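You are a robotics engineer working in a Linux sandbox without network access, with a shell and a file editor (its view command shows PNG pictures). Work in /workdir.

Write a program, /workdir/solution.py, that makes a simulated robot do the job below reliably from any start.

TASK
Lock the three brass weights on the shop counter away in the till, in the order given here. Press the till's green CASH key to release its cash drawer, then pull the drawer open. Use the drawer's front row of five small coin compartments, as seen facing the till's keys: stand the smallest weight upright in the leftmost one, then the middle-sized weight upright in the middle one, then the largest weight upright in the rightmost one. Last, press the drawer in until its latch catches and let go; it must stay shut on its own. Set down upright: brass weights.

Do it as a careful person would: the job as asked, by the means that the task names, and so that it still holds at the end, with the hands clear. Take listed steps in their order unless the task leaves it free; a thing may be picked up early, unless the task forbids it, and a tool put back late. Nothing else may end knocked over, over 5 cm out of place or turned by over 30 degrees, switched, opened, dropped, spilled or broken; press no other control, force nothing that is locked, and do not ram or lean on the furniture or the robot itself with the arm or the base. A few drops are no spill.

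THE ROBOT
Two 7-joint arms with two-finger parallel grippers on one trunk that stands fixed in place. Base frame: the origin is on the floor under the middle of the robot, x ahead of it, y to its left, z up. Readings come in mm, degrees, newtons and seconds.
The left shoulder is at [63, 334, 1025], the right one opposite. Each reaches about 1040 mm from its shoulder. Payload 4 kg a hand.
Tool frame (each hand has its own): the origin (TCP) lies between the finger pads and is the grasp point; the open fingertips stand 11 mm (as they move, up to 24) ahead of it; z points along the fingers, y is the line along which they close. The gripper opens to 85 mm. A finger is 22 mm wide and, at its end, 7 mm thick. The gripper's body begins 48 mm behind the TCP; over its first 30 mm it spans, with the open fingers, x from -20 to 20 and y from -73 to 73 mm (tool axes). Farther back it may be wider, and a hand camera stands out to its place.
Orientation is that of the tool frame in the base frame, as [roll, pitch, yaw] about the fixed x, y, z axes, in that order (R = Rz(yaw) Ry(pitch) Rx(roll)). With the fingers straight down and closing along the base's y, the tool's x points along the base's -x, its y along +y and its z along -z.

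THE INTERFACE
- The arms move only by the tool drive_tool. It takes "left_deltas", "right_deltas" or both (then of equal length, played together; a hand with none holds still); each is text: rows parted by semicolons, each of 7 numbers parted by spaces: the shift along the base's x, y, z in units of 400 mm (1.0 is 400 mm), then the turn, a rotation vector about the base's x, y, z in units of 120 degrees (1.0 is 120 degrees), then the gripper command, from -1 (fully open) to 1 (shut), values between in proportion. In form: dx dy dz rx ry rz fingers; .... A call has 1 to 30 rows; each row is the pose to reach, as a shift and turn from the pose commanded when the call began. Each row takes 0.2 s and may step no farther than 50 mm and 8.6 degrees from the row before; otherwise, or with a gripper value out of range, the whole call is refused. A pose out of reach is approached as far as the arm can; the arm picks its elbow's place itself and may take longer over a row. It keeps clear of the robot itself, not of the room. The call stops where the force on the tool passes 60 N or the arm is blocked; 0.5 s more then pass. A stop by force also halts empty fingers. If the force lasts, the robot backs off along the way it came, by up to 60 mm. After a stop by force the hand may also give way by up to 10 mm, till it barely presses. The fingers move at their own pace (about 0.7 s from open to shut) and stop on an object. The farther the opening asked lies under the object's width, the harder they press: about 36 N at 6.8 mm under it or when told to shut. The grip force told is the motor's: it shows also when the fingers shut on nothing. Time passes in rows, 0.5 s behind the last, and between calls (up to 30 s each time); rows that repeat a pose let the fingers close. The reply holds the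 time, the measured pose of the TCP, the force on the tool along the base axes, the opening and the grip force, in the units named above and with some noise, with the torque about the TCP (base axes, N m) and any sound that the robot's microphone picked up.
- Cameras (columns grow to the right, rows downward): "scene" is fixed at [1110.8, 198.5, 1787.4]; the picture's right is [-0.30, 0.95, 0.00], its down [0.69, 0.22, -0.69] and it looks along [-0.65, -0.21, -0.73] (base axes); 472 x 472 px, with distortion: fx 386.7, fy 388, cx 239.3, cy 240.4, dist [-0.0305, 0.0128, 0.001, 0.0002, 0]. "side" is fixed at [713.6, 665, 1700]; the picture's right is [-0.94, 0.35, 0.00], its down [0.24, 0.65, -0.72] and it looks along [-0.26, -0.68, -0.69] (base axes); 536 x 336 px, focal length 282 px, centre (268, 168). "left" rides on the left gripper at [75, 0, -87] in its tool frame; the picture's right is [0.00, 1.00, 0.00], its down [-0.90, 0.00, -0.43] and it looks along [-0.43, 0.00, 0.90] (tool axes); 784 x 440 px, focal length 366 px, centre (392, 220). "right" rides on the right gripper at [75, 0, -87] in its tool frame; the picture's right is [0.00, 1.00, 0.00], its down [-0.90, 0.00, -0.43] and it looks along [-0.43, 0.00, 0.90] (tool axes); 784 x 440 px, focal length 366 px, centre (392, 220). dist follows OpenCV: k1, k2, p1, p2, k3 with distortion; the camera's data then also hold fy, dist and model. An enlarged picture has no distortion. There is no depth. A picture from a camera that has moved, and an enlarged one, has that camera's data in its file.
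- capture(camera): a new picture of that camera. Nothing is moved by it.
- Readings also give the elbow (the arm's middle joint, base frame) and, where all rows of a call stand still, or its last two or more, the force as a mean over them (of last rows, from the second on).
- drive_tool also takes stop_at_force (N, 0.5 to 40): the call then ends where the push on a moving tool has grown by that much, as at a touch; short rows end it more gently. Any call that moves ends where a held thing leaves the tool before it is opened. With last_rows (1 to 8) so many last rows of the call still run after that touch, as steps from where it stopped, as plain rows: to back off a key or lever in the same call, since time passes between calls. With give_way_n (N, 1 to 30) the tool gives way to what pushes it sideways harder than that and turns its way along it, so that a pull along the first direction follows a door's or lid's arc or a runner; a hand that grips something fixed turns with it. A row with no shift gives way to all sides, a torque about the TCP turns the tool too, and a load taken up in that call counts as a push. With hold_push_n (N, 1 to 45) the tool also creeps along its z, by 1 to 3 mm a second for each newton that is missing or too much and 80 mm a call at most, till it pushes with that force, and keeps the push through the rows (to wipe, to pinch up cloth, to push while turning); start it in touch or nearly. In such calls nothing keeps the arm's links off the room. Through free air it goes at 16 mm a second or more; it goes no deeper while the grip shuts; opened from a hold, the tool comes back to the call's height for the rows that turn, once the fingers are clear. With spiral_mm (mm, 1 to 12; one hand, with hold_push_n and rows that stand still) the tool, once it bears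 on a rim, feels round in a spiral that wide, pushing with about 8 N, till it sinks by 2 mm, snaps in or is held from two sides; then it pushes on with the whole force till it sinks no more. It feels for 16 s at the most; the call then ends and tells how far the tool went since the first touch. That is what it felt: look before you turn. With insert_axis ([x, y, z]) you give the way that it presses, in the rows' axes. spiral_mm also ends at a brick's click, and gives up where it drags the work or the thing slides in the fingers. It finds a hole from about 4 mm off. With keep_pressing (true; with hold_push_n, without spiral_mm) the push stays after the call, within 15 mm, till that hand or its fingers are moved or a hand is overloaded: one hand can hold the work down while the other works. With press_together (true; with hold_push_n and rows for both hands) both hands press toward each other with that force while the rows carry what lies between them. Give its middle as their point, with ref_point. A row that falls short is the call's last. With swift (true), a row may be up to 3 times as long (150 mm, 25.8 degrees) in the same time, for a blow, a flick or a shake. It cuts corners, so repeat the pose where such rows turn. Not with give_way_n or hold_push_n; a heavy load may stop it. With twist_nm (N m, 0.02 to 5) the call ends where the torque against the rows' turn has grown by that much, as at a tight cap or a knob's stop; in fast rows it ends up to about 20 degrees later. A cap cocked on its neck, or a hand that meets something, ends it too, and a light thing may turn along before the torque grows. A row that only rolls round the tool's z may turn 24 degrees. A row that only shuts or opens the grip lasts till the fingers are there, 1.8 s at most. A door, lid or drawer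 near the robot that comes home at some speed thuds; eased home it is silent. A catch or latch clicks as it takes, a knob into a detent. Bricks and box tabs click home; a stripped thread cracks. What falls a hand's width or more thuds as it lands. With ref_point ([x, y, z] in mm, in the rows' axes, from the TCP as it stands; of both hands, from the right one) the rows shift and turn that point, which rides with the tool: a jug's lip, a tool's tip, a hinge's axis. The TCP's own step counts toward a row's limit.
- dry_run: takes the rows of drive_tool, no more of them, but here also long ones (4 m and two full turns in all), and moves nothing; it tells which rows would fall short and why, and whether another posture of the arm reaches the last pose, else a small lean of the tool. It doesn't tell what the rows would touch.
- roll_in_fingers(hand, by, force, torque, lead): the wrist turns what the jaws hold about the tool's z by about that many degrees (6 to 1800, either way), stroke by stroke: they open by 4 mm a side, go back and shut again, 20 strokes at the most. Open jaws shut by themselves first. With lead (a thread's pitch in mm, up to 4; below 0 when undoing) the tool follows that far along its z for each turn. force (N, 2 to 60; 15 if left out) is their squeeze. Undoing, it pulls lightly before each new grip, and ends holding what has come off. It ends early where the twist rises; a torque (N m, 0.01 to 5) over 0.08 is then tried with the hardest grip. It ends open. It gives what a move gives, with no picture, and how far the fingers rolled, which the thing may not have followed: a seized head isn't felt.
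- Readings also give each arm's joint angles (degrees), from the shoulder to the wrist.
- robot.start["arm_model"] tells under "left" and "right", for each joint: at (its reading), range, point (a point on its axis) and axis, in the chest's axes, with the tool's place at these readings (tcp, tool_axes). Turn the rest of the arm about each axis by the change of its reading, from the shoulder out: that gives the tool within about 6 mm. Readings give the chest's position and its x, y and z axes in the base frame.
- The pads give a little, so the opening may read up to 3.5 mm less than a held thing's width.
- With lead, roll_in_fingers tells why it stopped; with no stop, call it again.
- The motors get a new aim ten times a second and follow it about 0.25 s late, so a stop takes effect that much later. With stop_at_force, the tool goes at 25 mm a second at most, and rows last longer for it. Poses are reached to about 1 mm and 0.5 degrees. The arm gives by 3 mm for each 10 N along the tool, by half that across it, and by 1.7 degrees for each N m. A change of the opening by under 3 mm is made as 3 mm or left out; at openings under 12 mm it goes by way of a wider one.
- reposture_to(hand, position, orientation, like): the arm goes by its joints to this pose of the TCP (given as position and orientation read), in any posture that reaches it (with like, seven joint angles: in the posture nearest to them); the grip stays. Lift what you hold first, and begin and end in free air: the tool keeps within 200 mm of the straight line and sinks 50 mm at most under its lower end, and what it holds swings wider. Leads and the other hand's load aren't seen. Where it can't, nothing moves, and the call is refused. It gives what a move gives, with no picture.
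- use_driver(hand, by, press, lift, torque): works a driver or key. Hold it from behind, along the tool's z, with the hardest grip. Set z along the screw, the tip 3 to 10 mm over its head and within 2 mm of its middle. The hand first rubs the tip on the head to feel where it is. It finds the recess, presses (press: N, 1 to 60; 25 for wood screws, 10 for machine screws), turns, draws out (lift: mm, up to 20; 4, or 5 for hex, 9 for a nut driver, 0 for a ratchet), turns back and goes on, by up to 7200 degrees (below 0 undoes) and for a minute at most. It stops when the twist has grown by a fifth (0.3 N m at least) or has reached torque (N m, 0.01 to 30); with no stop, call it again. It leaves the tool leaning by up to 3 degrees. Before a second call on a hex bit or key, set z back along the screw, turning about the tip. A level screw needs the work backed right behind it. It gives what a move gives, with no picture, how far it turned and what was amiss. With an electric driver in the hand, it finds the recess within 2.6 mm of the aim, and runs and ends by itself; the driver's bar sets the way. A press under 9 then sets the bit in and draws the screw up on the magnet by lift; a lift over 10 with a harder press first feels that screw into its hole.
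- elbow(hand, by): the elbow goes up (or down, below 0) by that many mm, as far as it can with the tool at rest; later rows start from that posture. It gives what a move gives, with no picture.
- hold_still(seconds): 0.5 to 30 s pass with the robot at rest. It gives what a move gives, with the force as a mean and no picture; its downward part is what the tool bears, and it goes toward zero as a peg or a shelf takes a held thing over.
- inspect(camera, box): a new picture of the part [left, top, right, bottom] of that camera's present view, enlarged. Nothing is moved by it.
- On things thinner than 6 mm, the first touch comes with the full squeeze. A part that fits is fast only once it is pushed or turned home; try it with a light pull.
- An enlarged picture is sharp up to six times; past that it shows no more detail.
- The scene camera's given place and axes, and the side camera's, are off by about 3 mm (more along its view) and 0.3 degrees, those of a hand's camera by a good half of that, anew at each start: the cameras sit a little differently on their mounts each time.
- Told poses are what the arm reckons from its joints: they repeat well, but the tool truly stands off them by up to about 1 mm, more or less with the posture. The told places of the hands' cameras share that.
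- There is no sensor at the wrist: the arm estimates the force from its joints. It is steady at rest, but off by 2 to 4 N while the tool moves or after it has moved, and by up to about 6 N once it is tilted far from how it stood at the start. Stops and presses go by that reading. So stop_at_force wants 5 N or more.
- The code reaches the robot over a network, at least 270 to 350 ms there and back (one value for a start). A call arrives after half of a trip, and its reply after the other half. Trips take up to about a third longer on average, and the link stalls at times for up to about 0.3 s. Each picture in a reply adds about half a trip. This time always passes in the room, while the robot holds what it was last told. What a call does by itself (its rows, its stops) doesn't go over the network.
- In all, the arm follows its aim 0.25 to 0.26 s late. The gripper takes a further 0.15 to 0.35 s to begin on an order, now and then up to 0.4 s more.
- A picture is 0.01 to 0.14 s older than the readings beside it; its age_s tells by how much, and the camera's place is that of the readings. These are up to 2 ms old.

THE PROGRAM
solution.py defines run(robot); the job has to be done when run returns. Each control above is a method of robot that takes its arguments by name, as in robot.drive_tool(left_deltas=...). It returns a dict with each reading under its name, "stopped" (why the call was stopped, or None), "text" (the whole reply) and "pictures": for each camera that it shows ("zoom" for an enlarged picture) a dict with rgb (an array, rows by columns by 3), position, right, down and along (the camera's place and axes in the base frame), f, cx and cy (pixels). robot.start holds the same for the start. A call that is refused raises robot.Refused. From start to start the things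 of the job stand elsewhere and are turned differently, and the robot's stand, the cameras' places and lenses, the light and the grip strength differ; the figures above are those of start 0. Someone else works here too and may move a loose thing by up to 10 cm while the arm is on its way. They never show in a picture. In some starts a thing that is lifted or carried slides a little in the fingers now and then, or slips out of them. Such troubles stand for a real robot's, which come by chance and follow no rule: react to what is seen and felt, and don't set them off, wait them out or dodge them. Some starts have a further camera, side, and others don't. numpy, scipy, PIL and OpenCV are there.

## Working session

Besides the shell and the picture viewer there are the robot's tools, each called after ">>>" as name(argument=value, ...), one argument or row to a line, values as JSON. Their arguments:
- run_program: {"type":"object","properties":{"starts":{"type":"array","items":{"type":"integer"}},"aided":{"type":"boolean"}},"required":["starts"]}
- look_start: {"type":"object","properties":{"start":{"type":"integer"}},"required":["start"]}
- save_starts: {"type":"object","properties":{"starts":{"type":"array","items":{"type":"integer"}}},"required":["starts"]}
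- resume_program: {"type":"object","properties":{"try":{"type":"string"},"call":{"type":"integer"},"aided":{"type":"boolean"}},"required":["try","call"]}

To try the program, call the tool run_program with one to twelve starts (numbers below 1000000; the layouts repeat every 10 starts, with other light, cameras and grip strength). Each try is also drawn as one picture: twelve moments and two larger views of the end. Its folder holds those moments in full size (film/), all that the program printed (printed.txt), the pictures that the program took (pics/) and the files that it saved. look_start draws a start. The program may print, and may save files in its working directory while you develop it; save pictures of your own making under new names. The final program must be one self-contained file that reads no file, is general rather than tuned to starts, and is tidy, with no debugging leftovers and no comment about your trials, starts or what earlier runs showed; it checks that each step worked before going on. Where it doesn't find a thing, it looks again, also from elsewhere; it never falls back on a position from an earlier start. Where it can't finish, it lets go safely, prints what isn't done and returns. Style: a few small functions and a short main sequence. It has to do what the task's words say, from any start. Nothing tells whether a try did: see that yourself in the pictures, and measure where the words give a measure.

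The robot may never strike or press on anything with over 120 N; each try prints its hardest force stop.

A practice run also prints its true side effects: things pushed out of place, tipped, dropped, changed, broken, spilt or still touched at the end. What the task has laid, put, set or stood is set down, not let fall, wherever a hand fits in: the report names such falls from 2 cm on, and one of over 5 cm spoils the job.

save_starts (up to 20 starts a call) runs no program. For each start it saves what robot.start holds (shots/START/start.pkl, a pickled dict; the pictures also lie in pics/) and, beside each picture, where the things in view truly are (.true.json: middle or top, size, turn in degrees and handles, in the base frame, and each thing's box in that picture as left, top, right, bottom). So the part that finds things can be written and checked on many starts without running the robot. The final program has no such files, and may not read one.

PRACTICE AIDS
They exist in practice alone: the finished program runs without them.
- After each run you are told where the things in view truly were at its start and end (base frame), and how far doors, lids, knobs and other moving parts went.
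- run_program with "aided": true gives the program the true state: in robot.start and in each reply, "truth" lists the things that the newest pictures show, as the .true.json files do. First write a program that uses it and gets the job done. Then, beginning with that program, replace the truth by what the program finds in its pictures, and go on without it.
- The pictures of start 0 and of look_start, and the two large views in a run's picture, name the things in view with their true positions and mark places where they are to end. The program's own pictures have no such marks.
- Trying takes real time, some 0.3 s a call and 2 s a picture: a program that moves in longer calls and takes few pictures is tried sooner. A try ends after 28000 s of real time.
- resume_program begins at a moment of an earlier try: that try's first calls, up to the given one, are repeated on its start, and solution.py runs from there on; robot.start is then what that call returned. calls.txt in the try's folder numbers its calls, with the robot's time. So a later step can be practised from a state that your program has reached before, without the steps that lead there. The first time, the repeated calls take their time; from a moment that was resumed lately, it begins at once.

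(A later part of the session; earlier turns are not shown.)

```bash
cd /workdir; pkill -f t_rec.py; cat src/head.py src/geometry.py src/ground.py src/arms.py
```

```text
"""Lock three brass weights away in the till: open its drawer, stand them in their compartments, shut it."""
import contextlib
import functools
import itertools
from dataclasses import dataclass

import cv2
import numpy as np
from scipy import ndimage, sparse, spatial
from scipy.spatial.transform import Rotation

# The till's measures (mm). Its frame lies on the counter under the middle of the pull's front
# edge, with x into the till, y to the left of someone facing the keys, and z up.
# A box is given by its ranges in x, y and z.
CASH_KEY = np.array([121.0, -119.0, 155.5])
KEY_SLOPE, KEY_PITCH = 17.5, 24.0
KEYPAD_MIDDLE = np.array([155.3, -47.0, 166.3])
PULL_GRIP_Z = 60.0
PANEL_X, PANEL_TOP = 31.0, 86.0
SLOT_X, SLOT_PITCH, SLOT_FLOOR = 85.0, 62.5, 23.0
BAY_X, BAY_PITCH = 185.0, 77.5
DRAWER_OUT, DRAWER_FAR_OUT = 220.0, 280.0
COUNTER = [(45, 700), (-1500, 1500), (-900, 0)]
TILL_BODY = [[(37, 440), (-179, 179), (0, 102)], [(260, 430), (-167, 167), (0, 230)], [(330, 430), (-167, 0), (0, 370)],
             *[[(x, 430), (-167, 167), (0, 138 + 0.35 * (x - 57))] for x in range(57, 260, 25)]]
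DRAWER = [[(26, 400), (-165, 165), (0, SLOT_FLOOR)], [(0, 26), (-80, 80), (0, 72)],
          [(26, 36), (-170, 170), (0, PANEL_TOP)], [(36, 41), (-165, 165), (0, 70)],
          [(36, 400), (155, 165), (0, 70)], [(36, 400), (-165, -155), (0, 70)],
          [(128.5, 131.5), (-155, 155), (0, 66)],
          *[[(41, 129), (k * SLOT_PITCH - 1.3, k * SLOT_PITCH + 1.3), (0, 60)] for k in (-1.5, -0.5, 0.5, 1.5)],
          *[[(131, 400), (k * BAY_PITCH - 1.3, k * BAY_PITCH + 1.3), (0, 60)] for k in (-1, 0, 1)]]

# The robot's post, head and platform, in the base frame.
TRUNK = [[(-110, -40), (-35, 35), (0, 1450)], [(-140, 110), (-130, 130), (1430, 1650)],
         [(-130, 180), (-470, 470), (0, 740)]]
# The camera, the wrist's head and the plug that stand out from a hand, in tool axes.
HAND_FITTINGS = [[(56, 97), (-17, 17), (-116, -78)], [(40, 84), (-49, 49), (-170, -138)], [(-55, -32), (-15, 15), (-120, -80)]]

# The weights in the order of the job: name, diameter, and coin compartment counted from the left.
WEIGHTS = [("small", 25.1, 0), ("middle", 31.6, 2), ("large", 42.9, 4)]
# A weight's body, neck and knob: from, to and radius, as shares of its diameter.
WEIGHT_SHAPE = [(0.0, 0.955, 0.49), (0.955, 1.2, 0.17), (1.2, 1.375, 0.275)]
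WEIGHT_LENGTH, WEIGHT_MIDDLE = 1.375, 0.55

FREE_AIR = 230.0  # height over the counter from which an arm may swing round
RELEASE = 7.0  # by how much the fingers open to let go
KEYPAD_MATCH = 0.6  # the least correlation that counts as the keypad
UNSEEN_HEIGHT = 85.0  # how tall a thing is feared where the counter has not been seen
NO_GRIP = 150.0  # the cost of a place where a weight can't be gripped
MOST_TRIES = 30  # for each weight


# ---------------------------------------------------------------- geometry

UP = np.array([0.0, 0.0, 1.0])


class Unfinished(Exception):
    """A step could not be done."""


class OutOfReach(Unfinished):
    """No arm can make a move."""


def turn(axis, degrees):
    return Rotation.from_euler(axis, degrees, degrees=True).as_matrix()


def aim(heading, tilt, roll):
    """Axes with z pointing down, swung by tilt toward the heading, then rolled about z."""
    return turn("z", heading) @ turn("y", -tilt) @ np.diag([1.0, -1.0, -1.0]) @ turn("z", roll)


def angle_between(rotations, rotation):
    return np.degrees(np.arccos(np.clip(((rotations * rotation).sum((-2, -1)) - 1) / 2, -1, 1)))


def tip_length(gap):
    """How far the fingertips stand ahead of the TCP at this opening."""
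    return np.sqrt(57.15 ** 2 - (gap / 2 - 5.5) ** 2) - 32.7


def box_distance(points, box):
    low, high = np.array(box, float).T
    outside = np.maximum(low - points, points - high)
    return np.linalg.norm(np.maximum(outside, 0), axis=-1) + np.minimum(outside.max(-1), 0)


class Till:
    """The till's frame, how far its drawer is out, and the stop where that is to be kept."""

    def __init__(self, origin, heading):
        self.origin, self.heading = np.array(origin, float), heading
        self.out, self.stop = 0.0, DRAWER_OUT

    def world(self, points):
        return np.asarray(points, float) @ turn("z", self.heading).T + self.origin

    def local(self, points):
        return (np.asarray(points, float) - self.origin) @ turn("z", self.heading)

    def aim(self, heading, tilt, roll):
        return aim(self.heading + heading, tilt, roll)

    def slot(self, index):
        """Middle of a coin compartment's floor, counted from the left."""
        return self.world([SLOT_X - self.out, SLOT_PITCH * (2 - index), SLOT_FLOOR])

    def in_drawer(self, point):
        x, y, _ = self.local(point)
        return PANEL_X - self.out < x < PANEL_X + 10 and abs(y) < 165

    def distance(self, points):
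        """Distance to the till with its drawer and to the counter."""
        drawer = [(26 - self.out, 40), (-168, 168), (0, PANEL_TOP)]
        local = self.local(points)
        return np.min([box_distance(local, box) for box in [COUNTER, drawer] + TILL_BODY], axis=0)

# ---------------------------------------------------------------- what stands around

def frame_along(axis):
    """Axes whose z is the given direction and whose y is level."""
    return turn("z", np.degrees(np.arctan2(axis[1], axis[0]))) @ turn("y", np.degrees(np.arccos(np.clip(axis[2], -1, 1))))


@dataclass(eq=False)
class Weight:
    name: str
    size: float
    slot: int
    middle: np.ndarray = None
    axis: np.ndarray = None
    home: np.ndarray = None
    seen: bool = False
    set_down: bool = False
    tries: int = 0
    laid_at: tuple = ()  # where it has been laid down since it last stood

    def surface(self):
        """Points on it, from its middle, in its own axes."""
        around = np.exp(2j * np.pi * np.arange(20) / 20)
        rings = [np.c_[share * radius * around.real, share * radius * around.imag, np.full(20, height - WEIGHT_MIDDLE)]
                 for low, high, radius in WEIGHT_SHAPE for height in np.linspace(low, high, int(8 * (high - low)) + 2)
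                 for share in ((0.3, 0.65, 1) if height in (low, high) else (1,))]
        return self.size * np.concatenate(rings)

    def points(self):
        return self.middle + self.surface() @ frame_along(self.axis).T


def hand_points(gap, length):
    """Points on the fingers (open to gap, length ahead of the TCP), body, wrist and fittings, in tool axes."""
    points = []
    for back in [0, 6, 15, 25] + list(range(35, 72, 3)):
        thick = np.interp(back, [0, 35, 39, 44, 49, 56, 64, 72], [7.5, 8, 10, 19, 26, 28.5, 31, 34])
        wide = np.interp(back, [35, 44, 70], [11, 14, 20])
        for across, side, share in itertools.product(np.linspace(-1, 1, 5), (-1, 1), (1,) if back else (0, 0.5, 1)):
            points.append([across * wide, side * (gap / 2 + share * thick), length - back])
    for back, half in ((48, gap / 2 + 34), (66, 57 + 0.19 * gap), (78, 57 + 0.19 * gap)):
        points += [[x, y, -back] for x in (-20, 20) for y in np.linspace(-half, half, 9)]
    for angle, (back, radius) in itertools.product(np.radians(range(0, 360, 20)), ((96, 40), (150, 41), (200, 46), (260, 48))):
        points.append([radius * np.cos(angle), radius * np.sin(angle), -back])
    for box in HAND_FITTINGS:
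        points += itertools.product(*(np.linspace(*span, count) for span, count in zip(box, (3, 3, 2))))
    return np.array(points)


class Ground:
    """Heights of the counter, the till and the things about, on a millimetre grid in the till's frame."""

    CORNER, SHAPE, VOID = np.array([-330, -1000]), (900, 2000), -300.0
    MARGINS = (1, 3, 6, 10)

    def __init__(self, till):
        self.till, self.things = till, np.full(self.SHAPE, self.VOID, np.float32)
        self.known = np.zeros(self.SHAPE, bool)
        self.snags = []  # poses at which a hand did not get on, though there seemed to be room
        self.update([])

    def cells(self, points):
        index = np.round(self.till.local(points)[..., :2]).astype(int) - self.CORNER
        return tuple(np.moveaxis(np.clip(index, 0, np.array(self.SHAPE) - 1), -1, 0))

    def places(self, step):
        """Every so manyth place of the grid, at the counter's height."""
        x, y = np.mgrid[0:self.SHAPE[0]:step, 0:self.SHAPE[1]:step] + self.CORNER[:, None, None]
        return self.till.world(np.stack([x, y, 0 * x], -1))

    def stamp(self, points, spread):
        """A layer that holds the highest of the points at each place."""
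        layer = np.full(self.SHAPE, self.VOID, np.float32)
        np.maximum.at(layer, self.cells(points), points[:, 2] - self.till.origin[2])
        return widen(layer, spread)

    def update(self, weights):
        """Build the layers anew, for the drawer's place and with these weights standing about."""
        self.fixed = np.full(self.SHAPE, self.VOID, np.float32)
        for box in [COUNTER, *TILL_BODY, *(np.array(DRAWER) - [[self.till.out], [0], [0]])]:
            low, high = np.maximum(np.round(np.array(box)[:2].T - self.CORNER).astype(int), 0)
            part = self.fixed[low[0]:high[0] + 1, low[1]:high[1] + 1]
            np.maximum(part, box[2][1], out=part)
        self.widened_till = widen(self.fixed, 4)
        self.top = np.max([self.fixed, self.things] + [self.stamp(w.points(), 3) for w in weights if w.seen], axis=0)
        self.widened = {margin: widen(self.top, margin) for margin in self.MARGINS}
        self.feared = np.where((self.fixed == 0) & ~self.known, np.maximum(self.top, UNSEEN_HEIGHT), self.top)

    def forget(self, points, spread):
        self.things[self.stamp(points, spread) > self.VOID] = self.VOID

    def height(self, points, layer):
        """How far the points are above a layer."""
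        return points[..., 2] - self.till.origin[2] - layer[self.cells(points)]

    def room(self, positions, rotations, gap, length):
        """The widest of the margins that the hand keeps at each of these poses; 0 where it collides."""
        tool = hand_points(gap, length)
        points = positions[:, None] + tool @ rotations.mT
        cells, heights = self.cells(points), points[..., 2] - self.till.origin[2]
        room = np.zeros(len(positions))
        for margin, layer in self.widened.items():
            room[(heights - layer[cells] > np.minimum(margin + 0.5, 1.5 + (length - tool[:, 2]) / 5)).all(1)] = margin
        return room


def widen(layer, margin):
    return cv2.dilate(layer, np.ones((2 * margin + 1, 2 * margin + 1), np.uint8))


# ---------------------------------------------------------------- arms

class Arm:
    """One arm: its readings, its kinematics and its moves. A pose is (position, rotation) of the tool."""

    def __init__(self, robot, hand):
        self.robot, self.hand, self.reading = robot, hand, robot.start
        self.side, self.grip, self.mount = 1 if hand == "left" else -1, -1.0, np.zeros(3)
        model = robot.start["arm_model"][hand]
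        chest, chest_axes = robot.start["chest position"], np.array(robot.start["chest axes"])
        self.zero, (self.low, self.high) = np.array(model["at"]), np.array(model["range"]).T
        self.points, self.axes = model["point"] @ chest_axes + chest, model["axis"] @ chest_axes
        self.tcp, self.tool = model["tcp"] @ chest_axes + chest, (model["tool_axes"] @ chest_axes).T
        camera = robot.start["pictures"][hand]
        self.eye = (camera["position"] - self.position) @ self.rotation
        self.eye_axes = self.rotation.T @ np.c_[-camera["down"], camera["right"], camera["along"]]

    position = property(lambda self: np.array(self.reading[self.hand + "_position"], float))
    rotation = property(lambda self: turn("xyz", self.reading[self.hand + "_orientation"]))
    joints = property(lambda self: np.array(self.reading[self.hand + "_joint angles"], float))
    gap = property(lambda self: self.reading[self.hand + "_finger_gap"])

    def forward(self, joints):
        """Tool places, tool axes, joint points and joint axes for many postures."""
        rotation, shift = np.tile(np.eye(3), (len(joints), 1, 1)), np.zeros((len(joints), 3))
        points, axes = [], []
        for point, axis, angles in zip(self.points, self.axes, (joints - self.zero).T):
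            points.append(rotation @ point + shift)
            axes.append(rotation @ axis)
            rotation = rotation @ Rotation.from_rotvec(np.outer(angles, axis), degrees=True).as_matrix()
            shift = points[-1] - rotation @ point
        return rotation @ self.tcp + shift, rotation @ self.tool, np.stack(points, 1), np.stack(axes, 1)

    def inverse(self, joints, positions, rotations, steps, relax=0.0):
        """Postures for the poses, found from the given ones, and by how many mm they miss."""
        for _ in range(steps):
            tcp, tool, points, axes = self.forward(joints)
            error = np.c_[(positions - tcp) / 300, Rotation.from_matrix(rotations @ tool.mT).as_rotvec()]
            jacobian = np.concatenate([np.cross(axes, tcp[:, None] - points) / 300, axes], 2).mT
            solver = jacobian.mT @ np.linalg.inv(jacobian @ jacobian.mT + 1e-3 * np.eye(6))
            off_middle = (2 * joints - self.low - self.high) / (self.high - self.low)
            centring = -relax * (off_middle ** 5 + off_middle * [0, 0, 2, 0, 0, 0, 0])
            step = centring + np.einsum("nij,nj->ni", solver, error - np.einsum("nij,nj->ni", jacobian, centring))
            step /= np.maximum(1, np.abs(step).max(1, keepdims=True) / 0.3)
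            joints = np.clip(joints + np.degrees(step), self.low, self.high)
        return joints, 300 * np.linalg.norm(error, axis=1)

    def spare_reach(self, positions, rotations):
        """By how much the wrist is nearer to the shoulder than the arm is long."""
        wrists = positions - np.linalg.norm(self.tcp - self.points[5]) * rotations[..., 2]
        length = np.linalg.norm(np.diff(self.points[1:6:2], axis=0), axis=1).sum()
        return length - np.linalg.norm(wrists - self.points[1], axis=-1)

    def reaches(self, positions, rotations):
        return self.spare_reach(positions, rotations) > 8

    def clearance(self, joints, till):
        """Room between the forearm or the hand and the robot's trunk, and between the arm and the till."""
        tcp, tool, points, _ = self.forward(joints)
        elbow, wrist = points[:, 3], points[:, 5]
        links = [elbow + share * (wrist - elbow) for share in np.linspace(0, 1, 5)]
        balls = np.stack(links + [tcp - back * tool[:, :, 2] for back in (230, 130, 40)] + [tcp + tool @ self.eye], 1)
        trunk = TRUNK + [[(10, 110), (-self.side * 330 - 50, -self.side * 330 + 50), (0, 1450)]]
        room = np.min([box_distance(balls, box) for box in trunk], axis=0)
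        if till:
            room[:, :6] = np.minimum(room[:, :6], till.distance(balls[:, :6]))
        return (room - 50).min(1)

    def rate(self, positions, rotations, till):
        """For each path of poses: how comfortably the arm follows it, and from which posture."""
        seeds = [[0, 30, 0, 80, 0, bend, roll] for bend in (60, -60) for roll in (-110, 0, 110)]
        joints, count = np.tile(seeds + [self.joints], (len(positions), 1, 1)), len(seeds) + 1
        wrists = positions[:, 0] - 310 * rotations[:, 0, :, 2] - self.points[1]
        joints[:, :-1, 0] = np.degrees(np.arctan2(wrists[:, 1:2], wrists[:, :1])) * np.sign(self.axes[0, 2])
        positions, rotations = np.repeat(positions, count, 0), np.repeat(rotations, count, 0)
        first = joints = self.inverse(joints.reshape(-1, 7), positions[:, 0], rotations[:, 0], 30, relax=0.2)[0]
        comfort = np.full(len(joints), 25.0)
        for k in range(positions.shape[1]):
            joints, miss = self.inverse(joints, positions[:, k], rotations[:, k], 12)
            first = first if k else joints
            margin = np.minimum(joints - self.low, self.high - joints).min(1)
            elbow_up = self.forward(joints)[2][:, 3, 2] > self.points[1, 2] + 80
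            comfort = np.min([comfort, margin, self.clearance(joints, till)], axis=0)
            comfort[(miss > 2) | ~elbow_up] = -np.inf
        sweep = [self.clearance(self.joints + share * (first - self.joints), till) for share in np.linspace(0.1, 0.9, 9)]
        merit = comfort - np.abs(first - self.joints).max(1) / 40 - np.maximum(0, 60 - np.min(sweep, axis=0)) / 3
        merit = np.where(comfort > 4, merit, -np.inf).reshape(-1, count)
        return merit.max(1), first.reshape(-1, count, 7)[np.arange(len(merit)), merit.argmax(1)]

    def repose(self, pose, joints):
        """Go by the joints to a pose in free air. Tells whether the arm got there."""
        orientation = Rotation.from_matrix(pose[1]).as_euler("xyz", degrees=True)
        try:
            self.reading = self.robot.reposture_to(hand=self.hand, position=pose[0].tolist(),
                                                   orientation=orientation.tolist(), like=joints.tolist())
        except self.robot.Refused:
            log('refused', repr(sys.exception()))
            return False
        log('  repose', self.hand, self.position, self.joints, joints, self.reading['stopped'], self.reading['time'])
        return np.linalg.norm(self.position - pose[0]) < 8

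    def drive(self, shifts, spins, **options):
        """Play rows of shifts (mm) and rotation vectors (degrees). Tells whether they were cut short."""
        goal = self.position + shifts[-1]
        rows = np.c_[np.array(shifts) / 400, np.array(spins) / 120, np.full(len(shifts), self.grip)]
        text = "; ".join(" ".join(f"{value:.5f}" for value in row) for row in rows)
        self.reading = self.robot.drive_tool(**{self.hand + "_deltas": text}, **options)
        log_drive(self, len(rows))
        return bool(self.reading["stopped"]) or np.linalg.norm(self.position - goal) > 8

    def follow(self, shifts, turns, **options):
        """Play any number of shifts and turns from the commanded pose; the first of them is none."""
        for begin in range(0, len(shifts) - 1, 30):
            rows = slice(begin + 1, begin + 31)
            if self.drive(shifts[rows] - shifts[begin], (turns[rows] * turns[begin].inv()).as_rotvec(degrees=True), **options):
                return True
        return False

    def shift(self, shift, spin=(0, 0, 0), step=30.0, **options):
        """A straight move from the commanded pose, eased in and out. Tells whether it was cut short."""
        count = max(np.linalg.norm(shift) / step, np.linalg.norm(spin) / 5.0, 1)
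        shares = np.linspace(0, 1, int(np.ceil(count)) + 2)
        shares = shares if "stop_at_force" in options else (1 - np.cos(np.pi * shares)) / 2
        return self.follow(np.outer(shares, shift), Rotation.from_rotvec(np.outer(shares, spin), degrees=True), **options)

    def approach(self, position, rotation=None, **options):
        """A straight move to a pose. Tells whether it was cut short."""
        rotation = self.rotation if rotation is None else rotation
        spin = Rotation.from_matrix(rotation @ self.rotation.T).as_rotvec(degrees=True)
        return self.shift(position - self.position, spin, **options)

    def move(self, position, rotation=None, **options):
        """A straight move that has to arrive."""
        self.approach(position, rotation, **options)
        if np.linalg.norm(self.position - position) > 6:
            raise Unfinished(f"the {self.hand} hand did not get to {np.round(position)}")

    def set_gap(self, gap):
        grip, self.grip = self.grip, float(np.clip(1 - 2 * gap / 85, -1, 1))
        if grip != self.grip:
            self.drive(np.zeros((1, 3)), np.zeros((1, 3)))
            self.drive(np.zeros((2, 3)), np.zeros((2, 3)))

    def is_gripping(self):
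        return self.gap > 42.5 * (1 - self.grip) + 3 and self.reading[self.hand + "_finger_force"] > 5

    def heard_click(self):
        return any(line.startswith("heard") and "click" in line for line in self.reading["text"].split("\n"))

    def viewpoint(self, target, camera_axes, distance, above=0.0):
        """The tool pose from which the hand camera sees the target, so many degrees above the picture's middle."""
        rotation = Rotation.from_matrix(camera_axes @ turn("y", -above) @ self.eye_axes.T).as_matrix()
        return target - distance * camera_axes[:, 2] - rotation @ self.eye, rotation

    def picture(self):
        return self.robot.capture(camera=self.hand)["pictures"][self.hand]


class Rig:
    """Both arms, of which one works while the other waits aside, and what is known of the room."""

    def __init__(self, robot):
        self.robot, self.till, self.ground = robot, None, None
        self.arms, self.parked = [Arm(robot, "left"), Arm(robot, "right")], set()
        self.weights = [Weight(*entry) for entry in WEIGHTS]

    def free_air(self, position):
        """A place over this one from which an arm may swing round."""
        local = self.till.local(position)
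        return position if local[2] > FREE_AIR - 10 else self.till.world([local[0] - 60, local[1], FREE_AIR])

    def rise(self, arm):
        if self.till and self.till.local(arm.position)[2] < FREE_AIR - 10:
            lift = max(0, 130 - self.till.local(arm.position)[2])
            if lift > 10:
                arm.shift(lift * UP)
            arm.approach(self.free_air(arm.position))

    def park(self, arm):
        if arm not in self.parked:
            self.rise(arm)
            spot = np.array([200.0, arm.side * 620.0, 1260.0])
            rotations = np.array([aim(arm.side * 60, 10, roll) for roll in range(0, 360, 45)])
            merits, postures = arm.rate(np.tile(spot, (8, 1, 1)), rotations[:, None], self.till)
            if not any(arm.repose((spot, rotations[k]), postures[k]) for k in np.argsort(-merits)[:3]):
                raise Unfinished(f"the {arm.hand} arm could not be moved aside")
            self.parked.add(arm)

    def begin(self, costs, positions, rotations, arms=None):
        """Choose the best of some paths for either arm and bring that arm to its start: (arm, the path's index)."""
        costs, positions, rotations = np.array(costs, float), np.array(positions), np.array(rotations)
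        queues = {arm: [k for k in np.argsort(costs) if arm.reaches(positions[k], rotations[k]).all()] for arm in arms or self.arms}
        for first in range(0, 800, 200):
            ranked = []
            for arm, queue in queues.items():
                if batch := queue[first:first + 200]:
                    merits, postures = arm.rate(positions[batch], rotations[batch], self.till)
                    merits -= costs[batch] + 6 * (arm in self.parked)
                    ranked += [entry + (arm,) for entry in zip(merits, batch, postures) if np.isfinite(entry[0])]
            for merit, k, posture, arm in sorted(ranked, key=lambda entry: -entry[0])[:4]:
                log('chosen', arm.hand, k, round(merit, 1), round(costs[k], 1), len(ranked), [len(q) for q in queues.values()])
                for other in self.arms:
                    self.rise(other) if other is arm else self.park(other)
                self.parked.discard(arm)
                if arm.repose((positions[k, 0], rotations[k, 0]), posture):
                    return arm, k
        raise OutOfReach("no arm reaches there")

    def begin_path(self, options, arms=None):
        """As begin, for options (cost, tool axes, places); gives the arm and the poses after the start."""
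        if not options:
            raise OutOfReach("there is no room for the hand")
        costs, tools, places = zip(*options)
        places = np.array([[self.free_air(path[0]), *path] for path in places])
        arm, k = self.begin(costs, places, np.repeat(np.array(tools)[:, None], places.shape[1], 1), arms)
        return arm, [(place, tools[k]) for place in places[k, 1:]]
```

```bash
cd /workdir; cat src/carry.py
```

```text
# ---------------------------------------------------------------- moving a weight

@dataclass
class Grasp:
    """A way to hold a weight: the tool's pose in the weight's own axes, from its middle."""
    cost: float
    width: float
    squeeze: float  # the opening to ask for
    sag: float  # how far the weight may swing down in the fingers
    position: np.ndarray
    rotation: np.ndarray


def grasps(weight):
    """Across the body or the knob from ever lower down, askew, and from end to end. Deep grasps are the cheap ones."""
    size, surface = weight.size, weight.surface()

    def grasp(cost, narrowest, rotation, height, beyond, sag=0.0):
        centre = (height - WEIGHT_MIDDLE) * size * UP
        x, y, z = ((surface - centre) @ rotation).T
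        between = y[(np.abs(x) < 11.5) & (z < beyond)]
        position = centre + rotation @ [0, (between.min() + between.max()) / 2, beyond - tip_length(np.ptp(between))]
        return Grasp(cost, np.ptp(between), 0.95 * narrowest * size - 7.5, sag, position, rotation)

    for roll in (0, 180):
        for lean, height in itertools.product((0, 12, 22, 32, 135, 160, 180), (0.5, 0.68, 0.85)):
            yield grasp(15 * (height - 0.5), 1, aim(0, lean, roll), height if lean < 120 else 1 - height, 8)
        for lean, height, beyond in itertools.product((40, 48, 60, 75, 90, 110), (0.2, 0.35, 0.5, 0.68, 0.85), (4, 8, 12, 17)):
            past_axis = np.abs(directions(0, lean)) @ [beyond, 0, 11]
            if beyond < 0.45 * size:
                yield grasp(1.5 * max(0, 16 - past_axis) + 15 * abs(height - 0.5), 1, aim(0, lean, roll), height, beyond)
        for lean in (0, 12, 22, 45, 68, 90):
            sine, cosine = directions(0, lean)[::2]
            height = max(1.3, 0.955 + (11.5 * sine + 0.2 * size * cosine + 1) / size)
            yield grasp(25 + 15 * sine, 0.55, aim(0, lean, roll), height, 0.2 * size, 0.8 * size * sine)
        for askew in (-75, -60, -45, -30, -15, 15, 30, 45, 60, 75):
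            yield grasp(30, 0.95, aim(0, 90, roll + askew), 0.5, 5, 0.3 * size)
        for beyond in (4, 7):
            yield grasp(22 - beyond, WEIGHT_LENGTH, aim(0, 90, roll + 90), WEIGHT_LENGTH / 2, beyond, 0.2 * size)


def hand_poses(rig, grasp, middles, axes, clearances):
    """The ways to have the hand at a weight so placed, the fingers open by one of the clearances, that touch nothing.

    Gives their costs, positions, rotations, openings and which of the places each belongs to."""
    spins = Rotation.from_euler("z", np.arange(0, 360, 15)[:, None], degrees=True).as_matrix()
    frames = np.array([frame_along(axis) if axis[2] < 0.9999 else turn("z", rig.till.heading) for axis in axes])
    frames, places = (frames[:, None] @ spins).reshape(-1, 3, 3), np.repeat(np.arange(len(axes)), len(spins))
    positions, rotations = np.array(middles)[places] + frames @ grasp.position, frames @ grasp.rotation
    tilts = np.degrees(np.arccos(np.clip(-rotations[:, 2, 2], -1, 1)))
    keep = (tilts < 56) & (np.abs(rotations[:, 2, 1]) < 0.14) & np.any([arm.reaches(positions, rotations) for arm in rig.arms], axis=0)
    positions, rotations, tilts, places = positions[keep], rotations[keep], tilts[keep], places[keep]
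    gaps = np.minimum(grasp.width + np.array(clearances), 85)
    rooms = np.minimum.accumulate([rig.ground.room(positions, rotations, gap, tip_length(grasp.width)) for gap in gaps])
    costs = np.interp(rooms, [0, 1, 3, 6, 10], [1000, 20, 9, 3, 0]) + 4 * np.arange(len(gaps))[::-1, None] + tilts / 5
    snags = sum((np.linalg.norm(positions - position, axis=1) < 10) & (angle_between(rotations, rotation) < 10)
                for position, rotation in rig.ground.snags)
    costs += np.interp(snags, [0, 1, 2], [0, 25, 1000])
    keep = costs.min(0) < 1000
    return costs.min(0)[keep], positions[keep], rotations[keep], gaps[costs.argmin(0)][keep], places[keep]


def grip_costs(rig, middles, axes, allowed, clearances):
    """For some poses of a weight: the least cost of an allowed grasp that has room there and that an arm reaches."""
    found = [[] for _ in middles]
    for grasp in allowed:
        for cost, position, rotation, _, place in zip(*hand_poses(rig, grasp, middles, axes, clearances)):
            found[place].append((grasp.cost + cost, place, position, rotation))
    best = np.full(len(middles), NO_GRIP)
    chosen = [entry for entries in found for entry in distinct(entries, lambda entry: 8 * entry[3])[:8]]
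    if chosen:
        costs, places, positions, rotations = map(np.array, zip(*chosen))
        paths = np.array([[rig.free_air(position), position] for position in positions]), np.stack([rotations] * 2, 1)
        for arm in rig.arms:
            np.minimum.at(best, places, costs + (25 - arm.rate(*paths, rig.till)[0]) / 2)
    return best


def distinct(options, key):
    """The options by their cost, without those whose key rounds to that of a cheaper one."""
    kept = {}
    for option in sorted(options, key=lambda option: option[0]):
        kept.setdefault(np.round(key(option)).astype(int).tobytes(), option)
    return list(kept.values())


def plan_transfer(rig, weight, goals):
    """Choose a grasp and one of the goals (cost, middle, axis), and bring an arm over the weight.

    Gives the arm, the grasp, the opening to come down with, and the poses to pick and to put at."""
    options, (goal_costs, middles, axes) = [], zip(*goals)
    for grasp in grasps(weight):
        picks = list(zip(*hand_poses(rig, grasp, [weight.middle], [weight.axis], (4, 8, 14, 24))))
        if not picks:
            continue
        put_costs, positions, rotations, _, places = hand_poses(rig, grasp, middles, axes, (RELEASE,))
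        put_costs += np.array(goal_costs)[places] + weight.tries * np.random.random(len(places))
        for arm, (pick_cost, position, rotation, gap, _) in itertools.product(rig.arms, picks):
            angles = angle_between(rotations, rotation)
            costs = grasp.cost + pick_cost + put_costs + angles / 25
            fit = np.flatnonzero((angles < 170) & arm.reaches(position, rotation) & arm.reaches(positions + 90 * UP, rotations))
            options += [(costs[k], grasp, gap, (position, rotation), (positions[k], rotations[k])) for k in fit[np.argsort(costs[fit])[:16]]]
    options = distinct(options, lambda option: np.c_[8 * option[3][1], 8 * option[4][1], (option[4][0] - middles[0]) / 50])
    if not options:
        raise OutOfReach("there is no room for the fingers")
    arm, k = rig.begin([option[0] for option in options], *zip(*(key_poses(rig, *option[3:]) for option in options)))
    return arm, *options[k][1:]


def key_poses(rig, pick, put):
    """The positions and rotations that an arm has to reach for a transfer."""
    halfway = Rotation.from_matrix([pick[1], put[1]]).mean().as_matrix()
    middle = np.r_[(pick[0] + put[0])[:2] / 2, rig.till.origin[2] + 120]
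    return ([rig.free_air(pick[0]), pick[0], pick[0] + 90 * UP, middle, put[0] + 90 * UP, put[0]],
            [pick[1]] * 3 + [halfway] + [put[1]] * 2)


def slot_goals(rig, weight):
    middle = rig.till.slot(weight.slot) + WEIGHT_MIDDLE * weight.size * UP
    aside = (0,) if weight.size > 40 else (0, -5, 5)
    return [(abs(x) / 3 + abs(y) / 2, middle + turn("z", rig.till.heading) @ [x, y, 0], UP) for x in (0, 4, 8) for y in aside]


def free_places(rig, weight):
    """Places to put a weight down and grip it anew: near where the weights stood, and in the drawer's note bays."""
    till, ground, step = rig.till, rig.ground, 10
    free = ndimage.distance_transform_edt((ground.feared == 0)[::step, ::step]) * step
    places, in_drawer = ground.places(step), till.in_drawer(weight.middle)
    from_home = np.min([np.linalg.norm(places - other.home, axis=-1) for other in rig.weights], axis=0)
    costs = np.maximum(0, 80 - free) / 3 + np.linalg.norm(places - weight.middle, axis=-1) / 40 + from_home / 15
    costs[(free < 0.7 * weight.size + 12) | (from_home > 150)] = np.inf
    for _ in range(8):
        if np.isfinite(costs.min()):
            place = places.reshape(-1, 3)[costs.argmin()]
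            yield costs.min() + 35 * in_drawer, place
            costs[np.linalg.norm(places - place, axis=-1) < 45] = np.inf
    for x, bay in itertools.product(np.arange(BAY_X - till.out, -20, 35), (-1.5, -0.5, 0.5, 1.5)):
        yield 4 * abs(bay) + 25 * (not in_drawer), till.world([x, bay * BAY_PITCH, SLOT_FLOOR])


def standing_goals(rig, weight):
    goals = [(cost, place + WEIGHT_MIDDLE * weight.size * UP, UP) for cost, place in free_places(rig, weight)]
    return [goal for goal in goals if is_a_change(weight, *goal[1:])]


def lying_goals(rig, weight):
    """Ways to lay a weight down. The cheap ones let it be stood up next, and are not where it was laid in vain before."""
    along_bay, all_round = (directions(rig.till.heading + np.array(headings), 90) for headings in ((170, 180, 190), range(0, 360, 30)))
    goals = [(cost + 50 * sum(np.linalg.norm(place - other) < 130 for other in weight.laid_at),
              place + resting_height(axis, weight.size) * UP, axis)
             for cost, place in free_places(rig, weight) for axis in (along_bay if rig.till.in_drawer(place) else all_round)]
    costs, middles, axes = zip(*(goal for goal in goals if is_a_change(weight, *goal[1:])))
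    raising = [grasp for grasp in grasps(weight) if 0.6 < -grasp.rotation[2, 2] < 0.8 and grasp.cost < 13]
    return list(zip(costs + grip_costs(rig, middles, axes, raising, (8, 14)), middles, axes))


def is_a_change(weight, middle, axis):
    return np.linalg.norm(middle - weight.middle) > 40 or axis @ weight.axis < 0.93


def safest_way(ground, start, end, size):
    """Points 5 mm apart from start to end, round tall things and well away from the floor below."""
    step = 10
    places, loose = ground.places(step), ground.feared * (ground.feared > ground.fixed)
    things, till = (widen(layer, int(size / 2) + 12)[::step, ::step] for layer in (loose - ground.fixed.clip(min=0), ground.fixed))
    from_edge = ndimage.distance_transform_edt(ground.fixed >= 0)[::step, ::step]
    risk = (things.clip(0, 100) / 28) ** 2 + np.interp(till, [70, 105, 140, 190], [0, 2, 3, 14])
    risk += widen(ground.things, int(size / 2) + 35)[::step, ::step] > 55
    risk += np.interp(from_edge, [0, 28, 70], [40, 1, 0]) + np.maximum(0, ground.till.local(places)[..., 0] - 150) / 40
    risk = 1 + ndimage.gaussian_filter(risk, 0.7)
    nodes = np.arange(risk.size).reshape(risk.shape)
    inner, links = nodes[2:-2, 2:-2].ravel(), [(0, 1), (1, 0), (1, 1), (1, -1), (1, 2), (2, 1), (1, -2), (2, -1)]
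    ends = [inner + x * risk.shape[1] + y for x, y in links]
    costs = [np.hypot(*link) * (risk.flat[inner] + risk.flat[end]) for link, end in zip(links, ends)]
    graph = sparse.csr_array((np.concatenate(costs), (np.tile(inner, len(links)), np.concatenate(ends))), (risk.size,) * 2)
    first, node = (nodes[tuple((np.array(ground.cells(point)) + step // 2) // step)] for point in (start, end))
    before, way = sparse.csgraph.dijkstra(graph, False, first, True)[1], [end]
    while (node := before[node]) not in (first, -9999):
        way.append(places.reshape(-1, 3)[node])
    way = resample(np.array([start] + way[::-1]) * [1, 1, 0], np.linspace(0, 1, 400))
    way[1:-1] = ndimage.gaussian_filter1d(way, 400 * 8 / (lengths(way)[-1] + 8), axis=0, mode="nearest")[1:-1]
    return resample(way, np.linspace(0, 1, int(lengths(way)[-1] / 5) + 30))


def lengths(way):
    return np.r_[0, np.cumsum(np.linalg.norm(np.diff(way, axis=0), axis=1) + 1e-6)]


def resample(way, shares):
    return np.stack([np.interp(shares * lengths(way)[-1], lengths(way), column) for column in way.T], 1)


def ramped(values, way, slope):
    """Values along a way, raised so that each is kept for a stretch and then falls no faster than the slope."""
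    along = lengths(way)
    return (values - slope * np.maximum(0, np.abs(along - along[:, None]) - 12)).max(1)


def low_poses(ground, weight, grasp, way, rotations):
    """The positions of the tool that keep the held weight on the way, just clear of all that is below."""
    held = (weight.surface() - grasp.position) @ grasp.rotation
    positions = way + rotations @ (grasp.position @ grasp.rotation)
    load, hand = (positions[:, None] + points @ rotations.mT for points in (held, hand_points(grasp.width, tip_length(grasp.width))))
    lifts = [14 + grasp.sag - ground.height(load, np.maximum(widen(ground.feared, 9), 22)).min(1), 14 - ground.height(hand, ground.widened[10]).min(1)]
    return positions + np.outer(ramped(np.max(lifts, axis=0), way, 2.0), UP)


def carry(rig, arm, weight, grasp, put):
    """Lift the held weight and bring it to just above its goal. Tells whether the hand got there."""
    start, middle = arm.position, -grasp.position @ grasp.rotation
    way = safest_way(rig.ground, start + arm.rotation @ middle, put[0] + put[1] @ middle, weight.size)
    spin = Rotation.from_matrix(put[1] @ arm.rotation.T).as_rotvec()
    rotations = Rotation.from_rotvec(np.outer(np.linspace(0, 1, len(way)), spin)).as_matrix() @ arm.rotation
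    # Where the arm would be stretched out, the hand leans back toward the shoulder.
    lacking = 30 - arm.spare_reach(low_poses(rig.ground, weight, grasp, way, rotations), rotations)
    leans = np.clip(ramped(lacking / 4.7, way, 0.3), 0, 0.7 * np.minimum(lengths(way), lengths(way[::-1])[::-1]))
    hinges = np.cross(way - arm.points[1], UP)
    rotations = Rotation.from_rotvec(hinges * (leans / np.linalg.norm(hinges, axis=1))[:, None], degrees=True).as_matrix() @ rotations
    positions = np.r_[[start], low_poses(rig.ground, weight, grasp, way, rotations)]
    path = np.c_[positions - start, 200 * (np.r_[rotations[:1], rotations] @ arm.rotation.T).reshape(-1, 9)]
    count = int(lengths(path)[-1] / 28) + 4
    speeds = np.minimum(np.arange(1, count + 1), np.arange(count, 0, -1)).clip(max=3)
    rows = resample(path, np.r_[0, np.cumsum(speeds)] / speeds.sum())
    log('carry', np.round(rig.till.local(start + rows[::2, :3])).astype(int).tolist(), 'lean', round(leans.max()))
    return not arm.follow(rows[:, :3], Rotation.from_matrix(rows[:, 3:].reshape(-1, 3, 3) / 200))


def holds(arm, grasp):
    return grasp.squeeze + 3 < arm.gap < grasp.width + 4


def lower(rig, arm, grasp, put):
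    """Lower the held weight till it bears on something. Tells whether that is the floor it was meant for."""
    if holds(arm, grasp):
        arm.approach(put[0] - 10 * UP, put[1], step=5, stop_at_force=7)
    if holds(arm, grasp) and arm.position[2] > put[0][2] + 5:
        arm.shift(10 * UP)
        arm.approach(put[0] - 10 * UP, put[1], step=5, stop_at_force=11)
    log('landed', arm.position - put[0], holds(arm, grasp))
    return holds(arm, grasp) and arm.position[2] < put[0][2] + 20 + (0 if rig.till.in_drawer(put[0]) else grasp.sag)


def deliver(rig, arm, weight, grasp, pick, put):
    """Set the held weight down at its goal or else where it came from. Tells whether it met something on the way."""
    if carry(rig, arm, weight, grasp, put) and lower(rig, arm, grasp, put) or not holds(arm, grasp):
        return False
    if np.linalg.norm((arm.position - pick[0])[:2]) > 10:
        arm.shift(25 * UP)
        if holds(arm, grasp) and not carry(rig, arm, weight, grasp, pick) and holds(arm, grasp):
            arm.approach(np.r_[pick[0][:2], max(arm.position[2], pick[0][2] + 110)], pick[1], stop_at_force=12)
    lower(rig, arm, grasp, pick)
    return True


def still_there(rig, arm, weight):
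    """Whether the weight is between the open fingers, as expected."""
    patch = Patch([hand_view(arm)], weight.middle, 1.1 * weight.size, rig.ground)
    axes = np.tile(weight.axis, (9, 1))
    _, shift = climb(lambda shifts: patch.score(weight.middle + np.c_[shifts, np.zeros(9)], axes, weight.size), [0, 0], [2, 2], 3)
    quality = patch.quality(weight.middle + np.r_[shift, 0], weight.axis, weight.size)
    log('there', shift, quality)
    return np.linalg.norm(shift) < 6 and quality > 0.5


def pick_up(rig, arm, weight, grasp, pick):
    """Come down round the weight and grip it. Tells whether it is held."""
    arm.move(pick[0] + 95 * UP, pick[1])
    arm.approach(*pick, step=8, stop_at_force=8)
    arrived = abs(arm.position[2] - pick[0][2]) < 4
    if not still_there(rig, arm, weight):
        return False
    if arrived:
        arm.set_gap(grasp.squeeze)
    if not (arrived and holds(arm, grasp)):
        rig.ground.snags.append(pick)
        return False
    return True


def transfer(rig, weight, goals):
    """Take a weight to one of the goals. Whatever comes of it, weight.middle tells where to look next."""
    arm, grasp, gap, pick, put = plan_transfer(rig, weight, goals)
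    log_plan(rig, weight, grasp, gap, pick, put)
    drawer_touched = rig.till.in_drawer(weight.middle)
    arm.set_gap(gap)
    if pick_up(rig, arm, weight, grasp, pick):
        if deliver(rig, arm, weight, grasp, pick, put):
            rig.ground.snags.append(put)
            drawer_touched = True
        place = arm.position - arm.rotation @ (grasp.position @ grasp.rotation)
        weight.middle, weight.axis = np.r_[place[:2], rig.till.origin[2] + 30], arm.rotation @ grasp.rotation[2]
        weight.set_down = holds(arm, grasp)
        if weight.set_down:
            weight.laid_at = weight.laid_at + (place,) if weight.axis[2] < 0.9 else ()
        gap = grasp.width + RELEASE
    arm.set_gap(gap)
    arm.shift(np.clip(150 - rig.till.local(arm.position)[2], 20, 75) * UP, step=15)
    if drawer_touched:
        slide_drawer(rig)


def way_out(rig, weight):
    """A short shift of a weight toward the nearest place where it can be gripped well."""
    till, ground, points = rig.till, rig.ground, weight.points()
    free = (ground.top >= 0) & (ground.top < till.local(points)[:, 2].min() + 8)
    free = ndimage.distance_transform_edt(free) - ndimage.distance_transform_edt(~free)
    shifts = np.array([4, 8, 14, 22, 32, 45, 60, 80, 105])[:, None, None] * directions(till.heading + np.arange(0, 360, 30), 90)
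    rooms = free[ground.cells(points + shifts[:, :, None])].min(2)
    passable = np.minimum.accumulate(rooms) >= min(0, free[ground.cells(points)].min())
    shifts, rooms = shifts[passable], rooms[passable]
    grips = grip_costs(rig, weight.middle + shifts, [weight.axis] * len(shifts), grasps(weight), (4, 14)) if passable.any() else [NO_GRIP]
    if min(grips) == NO_GRIP and till.in_drawer(weight.middle):
        # Rolled against a wall, it comes to lie straight.
        return 15 * directions(np.degrees(np.arctan2(weight.axis[1], weight.axis[0])) + np.random.choice([-90, 90]), 90)
    if not passable.any():
        raise OutOfReach("it is wedged in")
    far = np.linalg.norm(shifts, axis=1)
    k = np.argmin(grips + far / 4 - rooms.clip(max=25) + weight.tries * np.random.random(len(shifts)))
    return shifts[k] * min(1, 22 / far[k])


def drag(rig, weight):
    """Draw a weight that is hemmed in toward free room, with shut fingertips pressing on its top."""
    till, ground, points, shift, options = rig.till, rig.ground, weight.points(), way_out(rig, weight), []
    top = points[points[:, 2] > points[:, 2].max() - 2].mean(0)
    leans = [(0, 0)] + list(itertools.product(range(0, 360, 45), (12, 25)))
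    for (heading, tilt), roll, aside in itertools.product(leans, range(0, 360, 45), (0, 3, 6)):
        tool = till.aim(heading, tilt, roll - heading)
        touch = top + aside * shift / np.linalg.norm(shift) - tip_length(0) * tool[:, 2]
        if ground.room(np.array([touch, touch + 1.3 * shift]) - 2 * UP, np.array([tool] * 2), 0, tip_length(0)).all():
            options.append((tilt / 5 + aside, tool, [touch + 70 * UP, touch - 6 * UP]))
    ground.forget(points, 50)
    arm, (above, below) = rig.begin_path(options)
    log('DRAG', weight.name, till.local(top), till.local(top + shift) - till.local(top))
    arm.set_gap(0)
    arm.move(*above)
    if arm.approach(*below, step=5, stop_at_force=7) or arm.position[2] > below[0][2] + 2:
        arm.shift(1.3 * shift, step=3, hold_push_n=7)
    arm.shift(75 * UP, step=15)
    if till.in_drawer(top):
        slide_drawer(rig)


def advance(rig, weight):
    """Bring a weight to its compartment or, if no grasp allows that, to a better place for the next one."""
    till = rig.till
    rig.ground.update([other for other in rig.weights if other is not weight])
    with contextlib.suppress(OutOfReach):
        return transfer(rig, weight, slot_goals(rig, weight))
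    if in_its_slot(rig, weight):
        weight.set_down = True
    elif till.in_drawer(weight.middle) and till.local(weight.middle)[0] > -85 and till.stop < DRAWER_FAR_OUT:
        slide_drawer(rig, DRAWER_FAR_OUT)
    else:
        for goals in (standing_goals, lying_goals):
            with contextlib.suppress(OutOfReach):
                return transfer(rig, weight, goals(rig, weight))
        drag(rig, weight)


def in_its_slot(rig, weight):
    if not weight.seen:
        return False
    offset = np.abs(rig.till.local(weight.middle) - rig.till.local(rig.till.slot(weight.slot)))
    return weight.axis[2] > 0.97 and (offset < [44, 30, WEIGHT_MIDDLE * weight.size + 8]).all()


def next_weight(rig, count):
    """Of the first so many weights, the first that is not known to stand as it was set down in its compartment."""
    return next((weight for weight in rig.weights[:count] if not (weight.set_down and in_its_slot(rig, weight))), None)


def stow_weights(rig, count):
    """Stand the first so many weights in their compartments, going back to an earlier one that has been upset."""
    for _ in range(5 * MOST_TRIES):
        weight = next_weight(rig, count)
        if weight is None:
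            return
        expected_axis = weight.axis
        find_weight(rig, weight)
        if weight.set_down and weight.axis @ expected_axis < 0.97:
            find_weight(rig, weight, variety=25)
        if weight is not next_weight(rig, count):
            continue
        if weight.tries >= MOST_TRIES:
            break
        try:
            advance(rig, weight)
        except Unfinished as trouble:
            print(f"Another try at the {weight.name} weight, since {trouble}.")
        weight.seen, weight.tries = False, weight.tries + 1
        for later in rig.weights[rig.weights.index(weight) + 1:]:
            later.set_down = False
    raise Unfinished(f"the {weight.name} weight could not be made to stand in its compartment")
```

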